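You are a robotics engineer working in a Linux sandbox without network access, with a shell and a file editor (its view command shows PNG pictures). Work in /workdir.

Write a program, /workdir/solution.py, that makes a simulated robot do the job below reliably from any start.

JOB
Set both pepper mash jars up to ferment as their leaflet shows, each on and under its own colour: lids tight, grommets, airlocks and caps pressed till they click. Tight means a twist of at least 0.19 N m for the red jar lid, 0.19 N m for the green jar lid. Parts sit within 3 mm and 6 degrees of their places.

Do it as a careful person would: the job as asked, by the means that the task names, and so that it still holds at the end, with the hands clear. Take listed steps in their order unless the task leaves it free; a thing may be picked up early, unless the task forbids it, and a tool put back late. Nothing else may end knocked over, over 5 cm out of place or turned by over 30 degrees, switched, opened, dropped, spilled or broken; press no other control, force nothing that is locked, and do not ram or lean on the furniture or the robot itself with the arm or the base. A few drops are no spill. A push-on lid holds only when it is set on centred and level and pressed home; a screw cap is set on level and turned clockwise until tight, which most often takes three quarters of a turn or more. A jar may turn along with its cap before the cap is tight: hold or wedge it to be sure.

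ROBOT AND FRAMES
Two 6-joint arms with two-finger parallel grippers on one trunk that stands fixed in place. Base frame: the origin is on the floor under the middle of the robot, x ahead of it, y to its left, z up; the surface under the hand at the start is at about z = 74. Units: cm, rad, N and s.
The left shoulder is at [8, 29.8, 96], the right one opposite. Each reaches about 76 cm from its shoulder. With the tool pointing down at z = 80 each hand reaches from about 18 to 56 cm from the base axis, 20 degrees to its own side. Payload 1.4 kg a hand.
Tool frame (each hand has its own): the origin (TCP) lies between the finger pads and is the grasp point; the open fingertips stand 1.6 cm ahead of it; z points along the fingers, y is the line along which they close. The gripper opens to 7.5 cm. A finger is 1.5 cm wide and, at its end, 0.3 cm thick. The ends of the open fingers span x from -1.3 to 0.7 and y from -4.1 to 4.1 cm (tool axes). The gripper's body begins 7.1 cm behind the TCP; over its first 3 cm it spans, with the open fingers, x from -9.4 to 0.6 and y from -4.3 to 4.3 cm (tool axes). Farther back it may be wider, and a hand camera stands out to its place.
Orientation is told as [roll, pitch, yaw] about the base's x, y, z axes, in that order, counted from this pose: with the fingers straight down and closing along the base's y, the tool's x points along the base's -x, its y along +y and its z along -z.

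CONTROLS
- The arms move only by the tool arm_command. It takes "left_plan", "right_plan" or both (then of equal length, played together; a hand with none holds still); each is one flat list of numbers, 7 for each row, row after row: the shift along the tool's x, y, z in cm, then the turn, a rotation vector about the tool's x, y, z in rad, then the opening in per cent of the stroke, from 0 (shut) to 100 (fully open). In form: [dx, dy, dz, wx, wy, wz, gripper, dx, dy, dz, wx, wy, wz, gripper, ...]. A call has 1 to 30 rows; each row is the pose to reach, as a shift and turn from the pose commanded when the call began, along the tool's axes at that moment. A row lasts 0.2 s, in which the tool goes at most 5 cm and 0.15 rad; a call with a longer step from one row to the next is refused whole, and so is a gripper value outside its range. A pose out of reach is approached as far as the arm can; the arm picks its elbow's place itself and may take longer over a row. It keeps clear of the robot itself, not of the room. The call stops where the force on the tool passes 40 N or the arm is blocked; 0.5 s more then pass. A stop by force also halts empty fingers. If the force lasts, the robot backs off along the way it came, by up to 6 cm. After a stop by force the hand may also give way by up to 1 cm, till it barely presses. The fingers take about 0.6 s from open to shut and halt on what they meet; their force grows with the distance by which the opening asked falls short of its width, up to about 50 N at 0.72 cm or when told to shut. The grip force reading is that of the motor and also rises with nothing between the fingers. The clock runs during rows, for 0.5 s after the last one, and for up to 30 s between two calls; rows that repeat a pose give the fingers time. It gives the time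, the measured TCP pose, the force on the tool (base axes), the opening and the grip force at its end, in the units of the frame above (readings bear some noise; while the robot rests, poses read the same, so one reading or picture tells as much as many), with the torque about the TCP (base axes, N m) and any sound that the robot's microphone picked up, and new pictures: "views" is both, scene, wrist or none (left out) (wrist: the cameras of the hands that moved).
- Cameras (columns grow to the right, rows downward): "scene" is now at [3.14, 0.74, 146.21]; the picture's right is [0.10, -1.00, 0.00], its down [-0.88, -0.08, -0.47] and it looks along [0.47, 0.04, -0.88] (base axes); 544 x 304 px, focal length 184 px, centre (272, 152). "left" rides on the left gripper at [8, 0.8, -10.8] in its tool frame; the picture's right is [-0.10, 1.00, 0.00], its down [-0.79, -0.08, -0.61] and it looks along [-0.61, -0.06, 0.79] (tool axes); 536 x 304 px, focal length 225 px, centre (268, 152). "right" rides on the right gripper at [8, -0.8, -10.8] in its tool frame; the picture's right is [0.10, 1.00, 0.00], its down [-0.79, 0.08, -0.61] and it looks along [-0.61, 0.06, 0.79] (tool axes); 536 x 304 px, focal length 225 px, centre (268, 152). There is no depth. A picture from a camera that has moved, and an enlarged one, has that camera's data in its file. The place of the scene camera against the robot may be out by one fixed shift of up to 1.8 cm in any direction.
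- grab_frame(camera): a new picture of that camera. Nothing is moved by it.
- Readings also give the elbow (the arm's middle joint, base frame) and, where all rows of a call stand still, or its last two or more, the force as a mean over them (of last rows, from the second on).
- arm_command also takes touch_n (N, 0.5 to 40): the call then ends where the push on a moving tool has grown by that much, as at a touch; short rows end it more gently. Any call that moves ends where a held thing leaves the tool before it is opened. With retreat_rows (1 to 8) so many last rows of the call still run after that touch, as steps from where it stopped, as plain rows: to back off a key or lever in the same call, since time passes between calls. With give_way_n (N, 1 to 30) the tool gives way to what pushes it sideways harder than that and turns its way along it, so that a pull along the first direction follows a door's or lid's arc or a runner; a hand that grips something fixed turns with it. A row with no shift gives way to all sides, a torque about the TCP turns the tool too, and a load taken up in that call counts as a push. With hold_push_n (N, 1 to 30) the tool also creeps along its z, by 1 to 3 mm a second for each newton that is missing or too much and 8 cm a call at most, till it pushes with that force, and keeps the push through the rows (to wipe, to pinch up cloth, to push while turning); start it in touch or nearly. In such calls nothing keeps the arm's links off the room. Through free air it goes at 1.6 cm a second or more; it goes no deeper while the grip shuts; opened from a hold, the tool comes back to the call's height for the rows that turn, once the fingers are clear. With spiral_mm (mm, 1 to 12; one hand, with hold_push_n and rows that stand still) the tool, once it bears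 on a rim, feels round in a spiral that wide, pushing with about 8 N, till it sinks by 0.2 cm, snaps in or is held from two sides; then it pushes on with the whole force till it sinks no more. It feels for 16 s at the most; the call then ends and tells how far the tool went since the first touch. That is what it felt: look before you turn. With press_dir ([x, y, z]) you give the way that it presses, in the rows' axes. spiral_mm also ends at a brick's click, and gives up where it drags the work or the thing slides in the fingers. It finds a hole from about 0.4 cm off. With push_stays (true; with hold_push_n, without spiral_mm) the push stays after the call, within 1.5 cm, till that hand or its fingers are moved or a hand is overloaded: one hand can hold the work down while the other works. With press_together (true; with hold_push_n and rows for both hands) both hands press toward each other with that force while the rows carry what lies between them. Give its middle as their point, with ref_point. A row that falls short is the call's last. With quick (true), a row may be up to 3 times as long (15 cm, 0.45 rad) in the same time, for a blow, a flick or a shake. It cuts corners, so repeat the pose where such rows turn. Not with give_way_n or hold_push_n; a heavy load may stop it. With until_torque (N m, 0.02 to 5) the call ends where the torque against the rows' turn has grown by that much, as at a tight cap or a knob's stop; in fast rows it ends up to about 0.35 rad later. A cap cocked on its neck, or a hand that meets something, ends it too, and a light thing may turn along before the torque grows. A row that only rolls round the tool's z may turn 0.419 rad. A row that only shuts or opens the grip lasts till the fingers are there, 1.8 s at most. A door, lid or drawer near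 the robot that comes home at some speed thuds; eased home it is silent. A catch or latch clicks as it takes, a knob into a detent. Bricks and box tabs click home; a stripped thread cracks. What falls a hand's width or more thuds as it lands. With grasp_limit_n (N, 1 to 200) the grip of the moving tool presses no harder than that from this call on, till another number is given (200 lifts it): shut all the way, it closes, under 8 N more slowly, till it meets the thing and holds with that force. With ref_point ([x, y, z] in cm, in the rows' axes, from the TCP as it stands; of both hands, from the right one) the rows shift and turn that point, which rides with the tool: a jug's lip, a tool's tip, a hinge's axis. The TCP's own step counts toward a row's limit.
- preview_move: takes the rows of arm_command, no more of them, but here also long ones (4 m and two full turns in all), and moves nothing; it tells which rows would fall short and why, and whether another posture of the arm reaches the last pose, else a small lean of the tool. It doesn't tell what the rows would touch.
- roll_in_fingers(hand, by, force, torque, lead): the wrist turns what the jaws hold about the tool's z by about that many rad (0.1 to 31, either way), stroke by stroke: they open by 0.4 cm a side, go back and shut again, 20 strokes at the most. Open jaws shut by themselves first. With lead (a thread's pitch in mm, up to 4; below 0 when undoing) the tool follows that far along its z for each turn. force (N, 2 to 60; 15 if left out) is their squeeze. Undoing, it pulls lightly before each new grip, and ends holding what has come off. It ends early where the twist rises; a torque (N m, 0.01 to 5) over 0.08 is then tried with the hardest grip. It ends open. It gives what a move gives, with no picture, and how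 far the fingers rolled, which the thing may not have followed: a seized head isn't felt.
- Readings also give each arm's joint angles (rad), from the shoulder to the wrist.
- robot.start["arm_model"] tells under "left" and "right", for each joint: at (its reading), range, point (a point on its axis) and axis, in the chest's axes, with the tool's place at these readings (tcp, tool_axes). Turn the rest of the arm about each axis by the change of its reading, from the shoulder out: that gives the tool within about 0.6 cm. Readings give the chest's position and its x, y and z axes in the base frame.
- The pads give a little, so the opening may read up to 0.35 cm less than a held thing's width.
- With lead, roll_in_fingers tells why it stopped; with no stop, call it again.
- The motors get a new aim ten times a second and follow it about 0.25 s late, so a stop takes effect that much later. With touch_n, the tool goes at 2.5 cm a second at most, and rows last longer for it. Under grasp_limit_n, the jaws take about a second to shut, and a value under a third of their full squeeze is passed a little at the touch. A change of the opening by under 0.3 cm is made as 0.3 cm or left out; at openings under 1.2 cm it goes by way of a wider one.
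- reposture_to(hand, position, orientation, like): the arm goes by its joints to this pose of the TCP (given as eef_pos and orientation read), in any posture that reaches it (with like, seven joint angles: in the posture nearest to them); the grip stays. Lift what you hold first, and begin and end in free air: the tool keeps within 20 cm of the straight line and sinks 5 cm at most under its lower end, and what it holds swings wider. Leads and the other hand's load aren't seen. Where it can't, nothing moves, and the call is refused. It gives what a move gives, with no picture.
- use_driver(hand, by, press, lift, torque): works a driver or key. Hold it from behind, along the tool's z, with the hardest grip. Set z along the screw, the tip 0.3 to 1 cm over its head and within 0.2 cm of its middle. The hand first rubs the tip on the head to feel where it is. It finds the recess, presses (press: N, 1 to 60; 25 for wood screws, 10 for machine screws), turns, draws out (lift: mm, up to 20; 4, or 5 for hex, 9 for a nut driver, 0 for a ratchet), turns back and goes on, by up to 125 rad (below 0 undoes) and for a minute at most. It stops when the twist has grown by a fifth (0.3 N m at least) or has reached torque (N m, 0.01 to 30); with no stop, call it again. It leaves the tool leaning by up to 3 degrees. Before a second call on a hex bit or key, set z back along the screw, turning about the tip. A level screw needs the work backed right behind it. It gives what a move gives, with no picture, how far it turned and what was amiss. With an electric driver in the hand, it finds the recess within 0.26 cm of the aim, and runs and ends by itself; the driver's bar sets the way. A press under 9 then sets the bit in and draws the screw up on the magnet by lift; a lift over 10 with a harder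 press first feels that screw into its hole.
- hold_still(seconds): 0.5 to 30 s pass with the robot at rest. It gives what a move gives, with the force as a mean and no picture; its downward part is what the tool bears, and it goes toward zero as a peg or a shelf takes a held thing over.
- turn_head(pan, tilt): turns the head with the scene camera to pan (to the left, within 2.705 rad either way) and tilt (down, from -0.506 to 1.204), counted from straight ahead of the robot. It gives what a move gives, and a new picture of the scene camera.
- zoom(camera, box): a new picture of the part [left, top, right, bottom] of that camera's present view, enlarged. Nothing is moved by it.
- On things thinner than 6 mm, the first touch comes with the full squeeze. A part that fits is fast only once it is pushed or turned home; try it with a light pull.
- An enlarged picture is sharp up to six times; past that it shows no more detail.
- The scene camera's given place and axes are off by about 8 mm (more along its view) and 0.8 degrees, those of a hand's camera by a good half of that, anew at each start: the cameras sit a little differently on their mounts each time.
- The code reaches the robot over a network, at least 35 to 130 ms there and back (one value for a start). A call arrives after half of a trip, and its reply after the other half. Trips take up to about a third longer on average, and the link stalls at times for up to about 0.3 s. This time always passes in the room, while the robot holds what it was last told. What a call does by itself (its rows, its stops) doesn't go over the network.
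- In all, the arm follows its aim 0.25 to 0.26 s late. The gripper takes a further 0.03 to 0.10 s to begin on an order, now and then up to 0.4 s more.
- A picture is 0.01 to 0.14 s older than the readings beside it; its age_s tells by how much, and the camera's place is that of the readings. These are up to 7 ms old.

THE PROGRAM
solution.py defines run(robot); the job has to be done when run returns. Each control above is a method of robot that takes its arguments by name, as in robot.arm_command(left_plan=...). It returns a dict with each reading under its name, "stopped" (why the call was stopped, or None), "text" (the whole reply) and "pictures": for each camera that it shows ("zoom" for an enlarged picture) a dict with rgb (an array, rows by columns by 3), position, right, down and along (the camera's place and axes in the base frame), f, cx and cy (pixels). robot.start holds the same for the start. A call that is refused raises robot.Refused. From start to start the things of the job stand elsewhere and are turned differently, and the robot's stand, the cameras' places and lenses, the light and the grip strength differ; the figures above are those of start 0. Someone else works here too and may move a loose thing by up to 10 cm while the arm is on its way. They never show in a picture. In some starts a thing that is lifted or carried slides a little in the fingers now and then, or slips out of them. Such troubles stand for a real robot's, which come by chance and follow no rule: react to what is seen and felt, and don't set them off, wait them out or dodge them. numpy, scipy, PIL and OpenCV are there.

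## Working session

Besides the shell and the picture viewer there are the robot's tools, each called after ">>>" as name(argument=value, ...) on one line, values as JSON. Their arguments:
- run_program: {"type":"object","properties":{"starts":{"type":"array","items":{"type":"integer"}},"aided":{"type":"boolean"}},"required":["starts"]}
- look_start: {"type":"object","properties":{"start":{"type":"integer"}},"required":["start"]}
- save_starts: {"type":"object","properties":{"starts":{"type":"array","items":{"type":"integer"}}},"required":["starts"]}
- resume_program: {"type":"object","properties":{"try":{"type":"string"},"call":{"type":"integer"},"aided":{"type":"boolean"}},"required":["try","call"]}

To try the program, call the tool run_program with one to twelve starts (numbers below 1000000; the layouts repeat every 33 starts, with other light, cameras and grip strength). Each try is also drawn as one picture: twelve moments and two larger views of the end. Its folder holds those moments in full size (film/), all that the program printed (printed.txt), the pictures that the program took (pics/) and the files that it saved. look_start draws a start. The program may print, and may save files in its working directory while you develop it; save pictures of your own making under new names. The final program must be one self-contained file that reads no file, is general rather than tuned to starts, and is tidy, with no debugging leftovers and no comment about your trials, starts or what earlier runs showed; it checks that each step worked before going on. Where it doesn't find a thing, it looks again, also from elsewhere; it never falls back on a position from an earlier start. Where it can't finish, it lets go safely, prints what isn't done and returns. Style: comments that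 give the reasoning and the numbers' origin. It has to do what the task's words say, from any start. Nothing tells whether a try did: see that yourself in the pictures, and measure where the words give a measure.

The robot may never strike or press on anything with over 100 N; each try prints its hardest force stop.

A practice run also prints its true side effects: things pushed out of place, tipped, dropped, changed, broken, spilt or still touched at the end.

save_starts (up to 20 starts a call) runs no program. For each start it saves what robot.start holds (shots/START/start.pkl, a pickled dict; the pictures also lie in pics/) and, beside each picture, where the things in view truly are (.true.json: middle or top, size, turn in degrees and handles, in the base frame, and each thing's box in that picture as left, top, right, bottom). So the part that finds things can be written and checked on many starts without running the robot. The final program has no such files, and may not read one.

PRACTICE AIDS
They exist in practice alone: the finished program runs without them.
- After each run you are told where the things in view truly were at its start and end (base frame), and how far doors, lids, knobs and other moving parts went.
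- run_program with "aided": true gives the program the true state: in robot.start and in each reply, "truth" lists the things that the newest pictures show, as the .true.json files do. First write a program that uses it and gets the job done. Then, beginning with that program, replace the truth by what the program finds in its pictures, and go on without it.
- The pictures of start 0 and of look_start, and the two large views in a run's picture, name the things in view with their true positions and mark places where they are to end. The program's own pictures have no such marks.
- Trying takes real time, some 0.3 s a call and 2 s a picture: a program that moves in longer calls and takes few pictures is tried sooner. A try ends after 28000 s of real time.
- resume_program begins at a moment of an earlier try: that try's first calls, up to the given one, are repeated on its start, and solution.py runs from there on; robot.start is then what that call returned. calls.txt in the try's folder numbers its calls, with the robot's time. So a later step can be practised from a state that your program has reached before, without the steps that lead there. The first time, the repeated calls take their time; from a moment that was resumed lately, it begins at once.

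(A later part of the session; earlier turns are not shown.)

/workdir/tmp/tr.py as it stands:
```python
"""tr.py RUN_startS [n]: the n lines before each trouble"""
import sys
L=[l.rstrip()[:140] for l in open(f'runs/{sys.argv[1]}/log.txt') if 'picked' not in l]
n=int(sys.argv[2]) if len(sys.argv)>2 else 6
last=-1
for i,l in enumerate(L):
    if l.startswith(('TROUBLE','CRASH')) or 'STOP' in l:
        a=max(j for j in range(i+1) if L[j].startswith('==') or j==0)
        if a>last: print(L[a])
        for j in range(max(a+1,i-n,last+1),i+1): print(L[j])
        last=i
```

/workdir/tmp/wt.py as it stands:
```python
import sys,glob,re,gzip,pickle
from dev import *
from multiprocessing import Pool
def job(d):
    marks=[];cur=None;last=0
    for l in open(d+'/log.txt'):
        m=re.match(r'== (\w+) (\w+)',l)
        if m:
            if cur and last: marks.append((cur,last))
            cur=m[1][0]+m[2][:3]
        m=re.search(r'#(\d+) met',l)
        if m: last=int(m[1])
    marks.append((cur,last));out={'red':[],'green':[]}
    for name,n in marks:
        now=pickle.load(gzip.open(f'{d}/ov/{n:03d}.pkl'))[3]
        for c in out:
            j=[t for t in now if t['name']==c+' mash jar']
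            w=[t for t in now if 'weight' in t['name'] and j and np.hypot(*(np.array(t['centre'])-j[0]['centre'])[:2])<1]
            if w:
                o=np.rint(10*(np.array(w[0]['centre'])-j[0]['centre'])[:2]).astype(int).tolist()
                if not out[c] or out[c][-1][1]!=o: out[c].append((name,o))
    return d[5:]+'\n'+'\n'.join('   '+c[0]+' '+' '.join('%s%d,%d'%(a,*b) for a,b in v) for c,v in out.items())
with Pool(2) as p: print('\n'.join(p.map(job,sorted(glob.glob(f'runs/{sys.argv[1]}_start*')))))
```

>>> run_program(starts=[68,70,71,73,77,80,81,82,83,84,85,135], aided=true)

```text
start 68: the program ran to its end; ended at 1125 s after 1029 calls; force stops 1, the hardest at 40 N; side effects: none; picture: runs/032_start68/film.png
truly, at the start (base frame, cm): jar stand middle [55.4, 15.0, 75.6], turned -90.0 degrees; red mash jar middle [43.7, 36.2, 78.6], turned -2.0 degrees; glass weight middle [63.3, 31.1, 75.1], turned -174.0 degrees; white airlock bell middle [52.5, 34.9, 75.5], turned -86.0 degrees; green mash jar middle [56.1, -4.7, 78.6], turned -34.0 degrees; glass weight middle [45.4, -13.5, 75.1], turned 52.0 degrees; white airlock bell middle [64.4, 7.0, 75.5], turned 130.0 degrees; red jar lid middle [43.6, 13.8, 74.9], turned 19.0 degrees; red grommet middle [46.1, 22.7, 74.8], turned 81.0 degrees; red airlock middle [46.5, 52.1, 75.7], turned 151.0 degrees; red airlock cap middle [35.8, 36.5, 74.8], turned 140.0 degrees; green jar lid middle [43.7, 5.2, 74.9], turned 101.0 degrees; green grommet middle [37.1, 18.0, 74.8], turned -173.0 degrees; green airlock middle [61.6, -17.9, 75.7], turned -60.0 degrees; green airlock cap middle [35.7, 12.3, 74.8], turned 111.0 degrees; airlock rack middle [59.0, 43.5, 75.2], turned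 -90.0 degrees
truly, at the end (base frame, cm): jar stand middle [55.4, 15.0, 75.6], turned -90.0 degrees; red mash jar middle [56.0, 20.8, 79.8], turned -2.0 degrees; glass weight middle [55.9, 20.7, 82.1], turned 177.0 degrees; green mash jar middle [56.0, 9.1, 79.8], turned -2.0 degrees; glass weight middle [56.2, 9.3, 82.1], turned 82.0 degrees; red jar lid middle [56.0, 20.8, 83.9], turned -80.0 degrees; red grommet middle [56.0, 20.8, 85.0], turned 56.0 degrees; red airlock middle [56.0, 20.8, 87.5], turned 159.0 degrees; red airlock cap middle [56.0, 20.8, 90.7], turned 94.0 degrees; green jar lid middle [56.0, 9.1, 83.9], turned -34.0 degrees; green grommet middle [56.0, 9.1, 85.0], turned -179.0 degrees; green airlock middle [56.0, 9.1, 87.5], turned -166.0 degrees; green airlock cap middle [56.0, 9.1, 90.7], turned 127.0 degrees
green grommet: the fingers missed the green grommet
green airlock: stopped in row 2 (right hand): the force on the tool passed its limit at 40 N (the readings are from after the stop); the commanded pose is now the measured one

start 70: the program ran to its end; ended at 1082 s after 921 calls; force stops 0; side effects: none; picture: runs/032_start70/film.png
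truly, at the start (base frame, cm): jar stand middle [53.9, 3.6, 75.6], turned -91.0 degrees; red mash jar middle [58.1, 24.0, 78.6], turned -89.0 degrees; glass weight middle [32.5, 24.5, 75.1], turned -92.0 degrees; white airlock bell middle [40.3, 8.4, 75.5], turned -103.0 degrees; green mash jar middle [46.6, -14.6, 78.6], turned -70.0 degrees; glass weight middle [30.2, -12.6, 75.1], turned -148.0 degrees; white airlock bell middle [37.1, -11.7, 75.5], turned 173.0 degrees; red jar lid middle [46.3, 23.6, 74.9], turned -33.0 degrees; red grommet middle [44.1, 2.6, 74.8], turned 3.0 degrees; red airlock middle [45.8, 34.7, 75.7], turned 129.0 degrees; red airlock cap middle [28.4, 38.1, 74.8], turned -49.0 degrees; green jar lid middle [39.9, -5.0, 74.9], turned 89.0 degrees; green grommet middle [35.3, 1.8, 74.8], turned -1.0 degrees; green airlock middle [28.8, -20.3, 75.7], turned 127.0 degrees; green airlock cap middle [28.9, 5.7, 74.8], turned 93.0 degrees; airlock rack middle [54.0, 33.5, 75.2], turned -90.0 degrees
truly, at the end (base frame, cm): jar stand middle [53.9, 3.5, 75.6], turned -91.0 degrees; red mash jar middle [54.6, 9.3, 79.8], turned -92.0 degrees; glass weight middle [54.6, 9.3, 82.1], turned -51.0 degrees; green mash jar middle [54.5, -2.3, 79.8], turned -92.0 degrees; glass weight middle [54.6, -2.5, 82.1], turned -108.0 degrees; red jar lid middle [54.6, 9.3, 83.9], turned 177.0 degrees; red grommet middle [54.6, 9.3, 85.0], turned -4.0 degrees; red airlock middle [54.6, 9.3, 87.5], turned 155.0 degrees; red airlock cap middle [54.6, 9.3, 90.7], turned -170.0 degrees; green jar lid middle [54.5, -2.3, 83.9], turned -15.0 degrees; green grommet middle [54.5, -2.3, 85.0], turned 9.0 degrees; green airlock middle [54.5, -2.3, 87.5], turned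 -147.0 degrees; green airlock cap middle [54.5, -2.3, 90.7], turned 151.0 degrees

start 71: the program ran to its end; ended at 1053 s after 885 calls; force stops 0; side effects: none; picture: runs/032_start71/film.png
truly, at the start (base frame, cm): jar stand middle [49.4, 4.4, 75.6], turned -93.0 degrees; red mash jar middle [38.7, 36.0, 78.6], turned -115.0 degrees; glass weight middle [46.9, 25.9, 75.1], turned -129.0 degrees; white airlock bell middle [67.8, 27.1, 75.5], turned 179.0 degrees; green mash jar middle [49.8, -12.9, 78.6], turned -93.0 degrees; glass weight middle [42.0, -21.9, 75.1], turned 88.0 degrees; white airlock bell middle [31.3, -10.8, 75.5], turned 45.0 degrees; red jar lid middle [33.5, 24.7, 74.9], turned 87.0 degrees; red grommet middle [38.4, 17.7, 74.8], turned -166.0 degrees; red airlock middle [59.3, 13.5, 75.7], turned 121.0 degrees; red airlock cap middle [36.1, 9.7, 74.8], turned 129.0 degrees; green jar lid middle [41.0, -13.3, 74.9], turned 115.0 degrees; green grommet middle [36.7, -5.6, 74.8], turned -80.0 degrees; green airlock middle [48.9, -19.4, 75.7], turned 159.0 degrees; green airlock cap middle [32.0, -19.9, 74.8], turned -68.0 degrees; airlock rack middle [54.0, -23.5, 75.2], turned -90.0 degrees
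truly, at the end (base frame, cm): jar stand middle [49.4, 4.4, 75.6], turned -93.0 degrees; red mash jar middle [50.3, 10.2, 79.8], turned 175.0 degrees; glass weight middle [50.2, 10.2, 82.1], turned -147.0 degrees; green mash jar middle [49.7, -1.4, 79.8], turned -95.0 degrees; glass weight middle [49.6, -1.5, 82.1], turned 107.0 degrees; red jar lid middle [50.3, 10.2, 83.9], turned -103.0 degrees; red grommet middle [50.3, 10.2, 85.0], turned -121.0 degrees; red airlock middle [50.3, 10.2, 87.5], turned 143.0 degrees; red airlock cap middle [50.3, 10.2, 90.7], turned 134.0 degrees; green jar lid middle [49.7, -1.4, 83.9], turned -6.0 degrees; green grommet middle [49.7, -1.4, 85.0], turned -65.0 degrees; green airlock middle [49.7, -1.4, 87.5], turned 132.0 degrees; green airlock cap middle [49.7, -1.4, 90.7], turned -43.0 degrees
red grommet: the red grommet is not where it should be

start 73: the program ran to its end; ended at 1083 s after 969 calls; force stops 0; side effects: none; picture: runs/032_start73/film.png
truly, at the start (base frame, cm): jar stand middle [49.6, 11.2, 75.6], turned -92.0 degrees; red mash jar middle [37.4, 41.8, 78.6], turned -160.0 degrees; glass weight middle [46.5, 29.8, 75.1], turned 62.0 degrees; white airlock bell middle [51.5, 45.2, 75.5], turned 78.0 degrees; green mash jar middle [51.1, -7.6, 78.6], turned 167.0 degrees; glass weight middle [31.8, -18.8, 75.1], turned -76.0 degrees; white airlock bell middle [48.0, -18.4, 75.5], turned -104.0 degrees; red jar lid middle [37.7, 7.7, 74.9], turned 180.0 degrees; red grommet middle [61.4, 31.5, 74.8], turned 104.0 degrees; red airlock middle [61.2, 23.3, 75.7], turned 96.0 degrees; red airlock cap middle [37.2, 15.1, 74.8], turned -58.0 degrees; green jar lid middle [32.0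, -8.0, 74.9], turned -72.0 degrees; green grommet middle [29.9, 11.0, 74.8], turned 167.0 degrees; green airlock middle [38.7, -2.5, 75.7], turned 90.0 degrees; green airlock cap middle [40.4, -12.5, 74.8], turned -73.0 degrees; airlock rack middle [54.0, 38.5, 75.2], turned -90.0 degrees
truly, at the end (base frame, cm): jar stand middle [49.6, 11.2, 75.6], turned -92.0 degrees; red mash jar middle [50.4, 17.0, 79.8], turned 176.0 degrees; glass weight middle [50.4, 16.9, 82.1], turned 47.0 degrees; green mash jar middle [50.0, 5.4, 79.8], turned 177.0 degrees; glass weight middle [50.0, 5.3, 82.1], turned -13.0 degrees; red jar lid middle [50.4, 17.0, 83.9], turned 94.0 degrees; red grommet middle [50.4, 17.0, 85.0], turned 95.0 degrees; red airlock middle [50.4, 17.0, 87.5], turned 163.0 degrees; red airlock cap middle [50.4, 17.0, 90.7], turned -50.0 degrees; green jar lid middle [50.0, 5.4, 83.9], turned 169.0 degrees; green grommet middle [50.0, 5.4, 85.0], turned -154.0 degrees; green airlock middle [50.0, 5.4, 87.5], turned 140.0 degrees; green airlock cap middle [50.1, 5.3, 90.8], turned -58.0 degrees
red jar: the red jar is not where it should be

start 77: the program ran to its end; ended at 1121 s after 1003 calls; force stops 0; side effects: none; picture: runs/032_start77/film.png
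truly, at the start (base frame, cm): jar stand middle [61.3, 5.5, 75.6], turned -83.0 degrees; red mash jar middle [64.6, 23.5, 78.6], turned -70.0 degrees; glass weight middle [44.6, 0.5, 75.1], turned 90.0 degrees; white airlock bell middle [56.1, 27.2, 75.5], turned -72.0 degrees; green mash jar middle [55.1, -23.4, 78.6], turned -103.0 degrees; glass weight middle [41.5, -24.9, 75.1], turned -56.0 degrees; white airlock bell middle [41.7, -17.7, 75.5], turned 11.0 degrees; red jar lid middle [43.0, 14.3, 74.9], turned 75.0 degrees; red grommet middle [41.2, -9.4, 74.8], turned -140.0 degrees; red airlock middle [45.3, 24.8, 75.7], turned -178.0 degrees; red airlock cap middle [46.9, 34.9, 74.8], turned -20.0 degrees; green jar lid middle [54.2, -14.2, 74.9], turned -52.0 degrees; green grommet middle [49.0, -6.2, 74.8], turned 74.0 degrees; green airlock middle [71.4, -19.2, 75.7], turned 38.0 degrees; green airlock cap middle [67.5, -13.7, 74.8], turned -163.0 degrees; airlock rack middle [63.2, -21.6, 75.2], turned -95.0 degrees
truly, at the end (base frame, cm): jar stand middle [61.3, 5.5, 75.6], turned -83.0 degrees; red mash jar middle [61.2, 11.3, 79.8], turned -85.0 degrees; glass weight middle [61.2, 11.3, 82.1], turned 118.0 degrees; green mash jar middle [62.6, -0.2, 79.8], turned -85.0 degrees; glass weight middle [62.7, -0.1, 82.1], turned -4.0 degrees; red jar lid middle [61.2, 11.3, 83.9], turned -54.0 degrees; red grommet middle [61.2, 11.3, 85.0], turned -129.0 degrees; red airlock middle [61.2, 11.3, 87.5], turned 161.0 degrees; red airlock cap middle [61.3, 11.3, 90.8], turned -43.0 degrees; green jar lid middle [62.6, -0.2, 83.9], turned 150.0 degrees; green grommet middle [62.6, -0.2, 85.0], turned 74.0 degrees; green airlock middle [62.6, -0.2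, 87.5], turned 42.0 degrees; green airlock cap middle [62.6, -0.2, 90.7], turned -152.0 degrees

start 80: the program ran to its end; ended at 1152 s after 1006 calls; force stops 0; side effects: none; picture: runs/032_start80/film.png
truly, at the start (base frame, cm): jar stand middle [55.4, 10.0, 75.6], turned -90.0 degrees; red mash jar middle [46.5, 36.0, 78.6], turned -2.0 degrees; glass weight middle [37.6, 35.7, 75.1], turned -80.0 degrees; white airlock bell middle [70.0, 40.5, 75.5], turned 47.0 degrees; green mash jar middle [37.5, -13.8, 78.6], turned 49.0 degrees; glass weight middle [73.2, -16.7, 75.1], turned -170.0 degrees; white airlock bell middle [64.4, 8.7, 75.5], turned -155.0 degrees; red jar lid middle [39.5, 1.8, 74.9], turned -140.0 degrees; red grommet middle [40.0, 27.9, 74.8], turned -66.0 degrees; red airlock middle [41.9, 45.0, 75.7], turned 140.0 degrees; red airlock cap middle [50.2, 43.7, 74.8], turned -53.0 degrees; green jar lid middle [44.1, 16.2, 74.9], turned 4.0 degrees; green grommet middle [35.0, -6.0, 74.8], turned 86.0 degrees; green airlock middle [49.0, -14.6, 75.7], turned 76.0 degrees; green airlock cap middle [58.5, -8.1, 74.8], turned 160.0 degrees; airlock rack middle [59.0, -18.5, 75.2], turned -90.0 degrees
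truly, at the end (base frame, cm): jar stand middle [55.4, 10.0, 75.6], turned -90.0 degrees; red mash jar middle [56.0, 15.8, 79.8], turned -2.0 degrees; glass weight middle [56.1, 15.8, 82.1], turned -113.0 degrees; green mash jar middle [56.0, 4.2, 79.8], turned 88.0 degrees; glass weight middle [55.8, 4.1, 82.1], turned -173.0 degrees; red jar lid middle [56.0, 15.8, 83.9], turned 137.0 degrees; red grommet middle [56.0, 15.8, 85.0], turned -79.0 degrees; red airlock middle [56.0, 15.8, 87.5], turned 162.0 degrees; red airlock cap middle [56.0, 15.8, 90.8], turned -131.0 degrees; green jar lid middle [56.0, 4.2, 83.9], turned -164.0 degrees; green grommet middle [56.0, 4.2, 85.0], turned 116.0 degrees; green airlock middle [56.0, 4.2, 87.5], turned -130.0 degrees; green airlock cap middle [56.0, 4.2, 90.7], turned 168.0 degrees

start 81: the program ran to its end; ended at 1125 s after 951 calls; force stops 0; side effects: none; picture: runs/032_start81/film.png
truly, at the start (base frame, cm): jar stand middle [54.4, 5.2, 75.6], turned -114.0 degrees; red mash jar middle [60.6, 24.1, 78.6], turned -163.0 degrees; glass weight middle [52.0, 23.9, 75.1], turned 158.0 degrees; white airlock bell middle [41.0, 25.4, 75.5], turned 41.0 degrees; green mash jar middle [60.1, -15.5, 78.6], turned -104.0 degrees; glass weight middle [37.3, -24.4, 75.1], turned 75.0 degrees; white airlock bell middle [74.2, -18.7, 75.5], turned 91.0 degrees; red jar lid middle [38.5, 0.5, 74.9], turned -74.0 degrees; red grommet middle [35.4, 12.1, 74.8], turned 39.0 degrees; red airlock middle [48.3, 33.2, 75.7], turned 68.0 degrees; red airlock cap middle [40.0, 36.0, 74.8], turned 123.0 degrees; green jar lid middle [42.6, -15.0, 74.9], turned 33.0 degrees; green grommet middle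 [49.6, -16.8, 74.8], turned 98.0 degrees; green airlock middle [71.0, -26.2, 75.7], turned -177.0 degrees; green airlock cap middle [48.7, -24.9, 74.8], turned -157.0 degrees; airlock rack middle [59.0, -23.5, 75.2], turned -90.0 degrees
truly, at the end (base frame, cm): jar stand middle [54.4, 5.2, 75.6], turned -114.0 degrees; red mash jar middle [57.3, 10.2, 79.8], turned 153.0 degrees; glass weight middle [57.5, 10.2, 82.1], turned 126.0 degrees; green mash jar middle [52.5, -0.3, 79.8], turned -26.0 degrees; glass weight middle [52.5, -0.4, 82.1], turned 133.0 degrees; white airlock bell middle [52.5, -0.4, 88.7], turned 122.0 degrees; red jar lid middle [57.3, 10.2, 83.9], turned 176.0 degrees; red grommet middle [57.3, 10.2, 85.0], turned 53.0 degrees; red airlock middle [57.3, 10.2, 87.5], turned 159.0 degrees; red airlock cap middle [57.4, 10.2, 90.8], turned 103.0 degrees; green jar lid middle [52.5, -0.3, 83.9], turned -88.0 degrees; green grommet middle [52.5, -0.3, 85.0], turned 111.0 degrees; green airlock middle [52.5, -0.3, 87.5], turned -163.0 degrees; green airlock cap middle [52.6, -0.3, 90.8], turned -126.0 degrees

start 82: the program ran to its end; ended at 1218 s after 1125 calls; force stops 0; side effects: none; picture: runs/032_start82/film.png
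truly, at the start (base frame, cm): jar stand middle [58.2, 1.6, 75.6], turned -96.0 degrees; red mash jar middle [57.1, 24.5, 78.6], turned -140.0 degrees; glass weight middle [41.0, 37.9, 75.1], turned 82.0 degrees; white airlock bell middle [46.5, 40.1, 75.5], turned 71.0 degrees; green mash jar middle [41.6, -1.4, 78.6], turned -11.0 degrees; glass weight middle [57.5, -15.2, 75.1], turned 96.0 degrees; white airlock bell middle [47.2, -21.0, 75.5], turned 120.0 degrees; red jar lid middle [41.8, 20.1, 74.9], turned 107.0 degrees; red grommet middle [48.5, 8.8, 74.8], turned -84.0 degrees; red airlock middle [66.5, 34.4, 75.7], turned -68.0 degrees; red airlock cap middle [38.6, 29.7, 74.8], turned 70.0 degrees; green jar lid middle [39.2, -13.5, 74.9], turned 16.0 degrees; green grommet middle [47.8, -7.9, 74.8], turned 138.0 degrees; green airlock middle [68.9, -20.3, 75.7], turned -22.0 degrees; green airlock cap middle [38.7, -21.8, 74.8], turned -120.0 degrees; airlock rack middle [59.0, -23.5, 75.2], turned -90.0 degrees
truly, at the end (base frame, cm): jar stand middle [58.2, 1.7, 75.6], turned -96.0 degrees; red mash jar middle [59.3, 7.4, 79.8], turned 173.0 degrees; glass weight middle [58.4, -4.1, 82.1], turned 29.0 degrees; green mash jar middle [58.2, -4.2, 79.8], turned -7.0 degrees; glass weight middle [59.3, 7.3, 82.1], turned 65.0 degrees; red jar lid middle [59.3, 7.4, 83.9], turned -31.0 degrees; red grommet middle [59.3, 7.4, 85.0], turned -97.0 degrees; red airlock middle [59.3, 7.4, 87.5], turned -140.0 degrees; red airlock cap middle [59.4, 7.4, 90.8], turned 4.0 degrees; green jar lid middle [58.2, -4.2, 83.9], turned -125.0 degrees; green grommet middle [58.2, -4.2, 85.0], turned 144.0 degrees; green airlock middle [58.2, -4.2, 87.5], turned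 -143.0 degrees; green airlock cap middle [58.2, -4.2, 90.8], turned -129.0 degrees

start 83: the program ran to its end; ended at 1051 s after 987 calls; force stops 0; side effects: none; picture: runs/032_start83/film.png
truly, at the start (base frame, cm): jar stand middle [56.7, 8.2, 75.6], turned 90.0 degrees; red mash jar middle [72.4, 35.3, 78.6], turned -135.0 degrees; glass weight middle [35.3, 32.3, 75.1], turned -147.0 degrees; white airlock bell middle [39.9, 6.1, 75.5], turned 57.0 degrees; green mash jar middle [37.1, -17.4, 78.6], turned 89.0 degrees; glass weight middle [58.2, -14.2, 75.1], turned -129.0 degrees; white airlock bell middle [52.3, -16.3, 75.5], turned 93.0 degrees; red jar lid middle [46.0, 22.0, 74.9], turned 105.0 degrees; red grommet middle [52.1, 37.6, 74.8], turned 104.0 degrees; red airlock middle [46.3, 30.2, 75.7], turned -155.0 degrees; red airlock cap middle [38.1, 14.6, 74.8], turned 42.0 degrees; green jar lid middle [45.8, 12.1, 74.9], turned -2.0 degrees; green grommet middle [46.0, -16.1, 74.8], turned 142.0 degrees; green airlock middle [44.3, -9.3, 75.7], turned 144.0 degrees; green airlock cap middle [41.5, -0.9, 74.8], turned 173.0 degrees; airlock rack middle [59.0, -23.5, 75.2], turned -90.0 degrees
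truly, at the end (base frame, cm): jar stand middle [56.8, 8.2, 75.6], turned 89.0 degrees; red mash jar middle [56.1, 2.3, 79.8], turned 178.0 degrees; glass weight middle [56.3, 13.9, 82.1], turned 145.0 degrees; green mash jar middle [56.2, 13.9, 79.8], turned 88.0 degrees; glass weight middle [56.2, 2.2, 82.1], turned -118.0 degrees; red jar lid middle [56.1, 2.3, 83.9], turned -58.0 degrees; red grommet middle [56.1, 2.3, 85.0], turned 80.0 degrees; red airlock middle [56.1, 2.3, 87.5], turned 153.0 degrees; red airlock cap middle [56.2, 2.3, 90.8], turned 55.0 degrees; green jar lid middle [56.2, 13.9, 83.9], turned -159.0 degrees; green grommet middle [56.2, 13.9, 85.0], turned -172.0 degrees; green airlock middle [56.2, 13.9, 87.5], turned 103.0 degrees; green airlock cap middle [56.2, 13.9, 90.8], turned -160.0 degrees
red jar: the red jar has slid in the fingers

start 84: the program ran to its end; ended at 1147 s after 1029 calls; force stops 0; side effects: none; picture: runs/032_start84/film.png
truly, at the start (base frame, cm): jar stand middle [54.2, 7.4, 75.6], turned -89.0 degrees; red mash jar middle [73.7, 32.8, 78.6], turned 0.0 degrees; glass weight middle [51.5, 34.0, 75.1], turned 135.0 degrees; white airlock bell middle [49.7, 22.0, 75.5], turned -7.0 degrees; green mash jar middle [49.2, -12.8, 78.6], turned -69.0 degrees; glass weight middle [66.8, -24.5, 75.1], turned 119.0 degrees; white airlock bell middle [57.5, -7.8, 75.5], turned 4.0 degrees; red jar lid middle [38.9, 21.7, 74.9], turned 85.0 degrees; red grommet middle [33.8, -15.0, 74.8], turned 54.0 degrees; red airlock middle [39.8, 39.0, 75.7], turned -40.0 degrees; red airlock cap middle [62.9, 24.3, 74.8], turned 173.0 degrees; green jar lid middle [40.1, -16.0, 74.9], turned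 -89.0 degrees; green grommet middle [38.2, 0.1, 74.8], turned 29.0 degrees; green airlock middle [64.1, -11.1, 75.7], turned 180.0 degrees; green airlock cap middle [44.4, -22.8, 74.8], turned 85.0 degrees; airlock rack middle [59.0, 33.5, 75.2], turned -90.0 degrees
truly, at the end (base frame, cm): jar stand middle [54.2, 7.4, 75.6], turned -89.0 degrees; red mash jar middle [54.7, 13.2, 79.8], turned -1.0 degrees; glass weight middle [54.7, 13.4, 82.1], turned 110.0 degrees; green mash jar middle [54.9, 1.6, 79.8], turned -91.0 degrees; glass weight middle [55.0, 1.5, 82.1], turned 127.0 degrees; white airlock bell middle [54.8, 1.6, 88.7], turned 10.0 degrees; red jar lid middle [54.7, 13.2, 83.9], turned -43.0 degrees; red grommet middle [54.7, 13.2, 85.0], turned 91.0 degrees; red airlock middle [54.7, 13.2, 87.5], turned 171.0 degrees; red airlock cap middle [54.8, 13.2, 90.8], turned 164.0 degrees; green jar lid middle [54.9, 1.6, 83.9], turned 144.0 degrees; green grommet middle [54.9, 1.6, 85.0], turned 46.0 degrees; green airlock middle [54.9, 1.6, 87.5], turned -158.0 degrees; green airlock cap middle [54.9, 1.6, 90.8], turned 113.0 degrees
green weight: the weight is not where it should be

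start 85: the program ran to its end; ended at 1060 s after 884 calls; force stops 0; side effects: none; picture: runs/032_start85/film.png
truly, at the start (base frame, cm): jar stand middle [50.4, 10.0, 75.6], turned -90.0 degrees; red mash jar middle [50.1, 30.0, 78.6], turned -34.0 degrees; glass weight middle [33.4, 5.3, 75.1], turned -69.0 degrees; white airlock bell middle [33.0, 15.4, 75.5], turned -174.0 degrees; green mash jar middle [48.4, -8.6, 78.6], turned 145.0 degrees; glass weight middle [56.7, -8.7, 75.1], turned -118.0 degrees; white airlock bell middle [29.2, -10.1, 75.5], turned 175.0 degrees; red jar lid middle [36.5, -7.6, 74.9], turned 160.0 degrees; red grommet middle [37.0, 20.1, 74.8], turned -97.0 degrees; red airlock middle [39.1, 37.0, 75.7], turned 66.0 degrees; green jar lid middle [35.8, -15.6, 74.9], turned -93.0 degrees; green grommet middle [59.0, 7.8, 74.8], turned -149.0 degrees; green airlock middle [70.9, -14.4, 75.7], turned -143.0 degrees; green airlock cap middle [39.1, 13.0, 74.8], turned -145.0 degrees; airlock rack middle [54.0, 38.5, 75.2], turned -90.0 degrees; airlock rack middle [54.0, -18.5, 75.2], turned -90.0 degrees
truly, at the end (base frame, cm): jar stand middle [50.4, 10.0, 75.6], turned -90.0 degrees; red mash jar middle [51.1, 15.8, 79.8], turned -92.0 degrees; glass weight middle [51.1, 15.7, 82.1], turned -46.0 degrees; green mash jar middle [51.0, 4.2, 79.8], turned 178.0 degrees; glass weight middle [51.1, 4.1, 82.1], turned -107.0 degrees; red jar lid middle [51.1, 15.8, 83.9], turned 40.0 degrees; red grommet middle [51.1, 15.8, 85.0], turned -129.0 degrees; red airlock middle [51.1, 15.8, 87.5], turned 160.0 degrees; red airlock cap middle [51.1, 15.8, 90.7], turned -152.0 degrees; green jar lid middle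 [51.0, 4.2, 83.9], turned 173.0 degrees; green grommet middle [51.0, 4.2, 85.0], turned -104.0 degrees; green airlock middle [51.0, 4.2, 87.5], turned -158.0 degrees; green airlock cap middle [51.0, 4.2, 90.7], turned -164.0 degrees

start 135: the program ran to its end; ended at 1246 s after 1198 calls; force stops 0; side effects: none; picture: runs/032_start135/film.png
truly, at the start (base frame, cm): jar stand middle [63.1, 9.8, 75.6], turned -94.0 degrees; red mash jar middle [80.0, 40.8, 78.6], turned 142.0 degrees; glass weight middle [53.0, 42.5, 75.1], turned 119.0 degrees; white airlock bell middle [50.3, 35.9, 75.5], turned -79.0 degrees; green mash jar middle [41.8, 19.1, 78.6], turned 18.0 degrees; glass weight middle [49.6, 6.3, 75.1], turned 158.0 degrees; white airlock bell middle [67.1, -11.3, 75.5], turned -35.0 degrees; red jar lid middle [50.8, 21.1, 74.9], turned 148.0 degrees; red grommet middle [43.5, 35.4, 74.8], turned 100.0 degrees; red airlock middle [67.7, 27.2, 75.7], turned 112.0 degrees; red airlock cap middle [56.0, 32.1, 74.8], turned 83.0 degrees; green jar lid middle [51.3, -8.9, 74.9], turned -177.0 degrees; green grommet middle [53.3, 13.9, 74.8], turned 130.0 degrees; green airlock middle [44.7, -18.2, 75.7], turned 35.0 degrees; green airlock cap middle [44.1, -10.6, 74.8], turned -65.0 degrees; airlock rack middle [64.0, -18.5, 75.2], turned -90.0 degrees
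truly, at the end (base frame, cm): jar stand middle [63.2, 9.8, 75.6], turned -95.0 degrees; red mash jar middle [64.3, 15.5, 79.8], turned 174.0 degrees; glass weight middle [63.4, 4.1, 82.1], turned 68.0 degrees; green mash jar middle [63.4, 4.0, 79.8], turned -6.0 degrees; glass weight middle [64.4, 15.6, 82.1], turned 171.0 degrees; red jar lid middle [64.3, 15.5, 83.9], turned -5.0 degrees; red grommet middle [64.3, 15.5, 85.0], turned 104.0 degrees; red airlock middle [64.3, 15.5, 87.5], turned 28.0 degrees; red airlock cap middle [64.3, 15.6, 90.8], turned 70.0 degrees; green jar lid middle [63.4, 4.0, 83.9], turned 31.0 degrees; green grommet middle [63.4, 4.0, 85.0], turned 121.0 degrees; green airlock middle [63.4, 4.0, 87.5], turned 179.0 degrees; green airlock cap middle [63.4, 4.0, 90.7], turned -71.0 degrees
red airlock: the red airlock is not where it should be
```

```bash
cd /workdir && ls && wc -l src/*.py && python3 tmp/tr.py 032_start68 2>&1 | head -80
```

```text
base0.py
bp.py
dev.py
ex.sh
kin.py
kin0.py
lay.py
mk.sh
mock.py
mont.py
old
ov.py
pics
plot.py
py
rect.py
runs
shots
solution.py
src
start0
tmp
    13 src/a_head.py
   142 src/b_kin.py
   117 src/c_shapes.py
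   134 src/d_belief.py
   309 src/e_vision.py
   163 src/f_survey.py
   257 src/g_hand.py
   317 src/h_bench.py
   165 src/i_grips.py
   208 src/j_job.py
   312 src/k_fit.py
    74 src/l_run.py
  2211 total
== green grommet t645 call 591
  pick green grommet [37.21 17.45 74.77] left [ 0.95 25.    0.    1.  ] #99
    second look #102 [0.59]
TROUBLE the fingers missed the green grommet #103 call 611 ['bring', 'fetch', 'pick_up', 'pick_up', 'close_on', 'close_on']
== green airlock t805 call 734
  pick green airlock [ 60.9  -18.86  75.68] right [  0.35 120.     3.     1.  ] #129
  pick green airlock [35.61 -2.46 75.69] right [ 0.47 75.    0.    1.  ] #134
   [859] STOP stopped in row 2 (right hand): the force on the tool passed its limit at 40 N (the readings are from after the stop); the comm
TROUBLE stopped in row 2 (right hand): the force on the tool passed its limit at 40 N (the readings are from after the stop); the commanded 
```

```bash
cd /workdir && timeout 500 ./py tmp/wt.py 032 2>&1 | tail -40
```

```text
032_start135
   r rwei1,0 rair0,1 rcap1,1
   g gwei-2,1 rlid-1,1 glid-1,2 ggro0,1
032_start68
   r rwei1,0 rlid-2,-1 rair-1,-1
   g gwei1,2 glid2,1 gair2,2
032_start70
   r rwei0,-1 rcap0,0
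   g gwei0,-1 rgro1,-1 ggro1,-2 gair1,-1 gcap1,-2
032_start71
   r rwei0,-1 rlid0,0 ggro0,-1 rair-1,0
   g gwei-1,0 gcap-1,-1
032_start73
   r rwei0,0 rlid0,-1
   g gwei-1,0 glid-1,-1 gair0,-1
032_start77
   r rwei0,-1 rgro0,0
   g gwei1,1 rlid1,0 glid2,1 gair1,1
032_start80
   r rwei1,0
   g gwei-1,-1 glid-2,-1
032_start81
   r rwei-1,1 rlid2,1 rgro2,0
   g gwei-1,0 glid0,0 ggro0,-1 gair0,0 gcap0,-1
032_start82
   r rwei0,0 rlid0,-1
   g gwei3,0 glid1,0 ggro2,0 gair2,1
032_start83
   r rwei0,0 rlid1,-1
   g gwei1,0 glid1,-1 gair1,0
032_start84
   r rwei0,0 rlid0,1 rgro1,2 rair0,2
   g gwei0,1 rlid0,0 glid1,-1
032_start85
   r rwei0,-1 rlid1,-1 rair0,-1
   g gwei1,0 rlid1,-1
```

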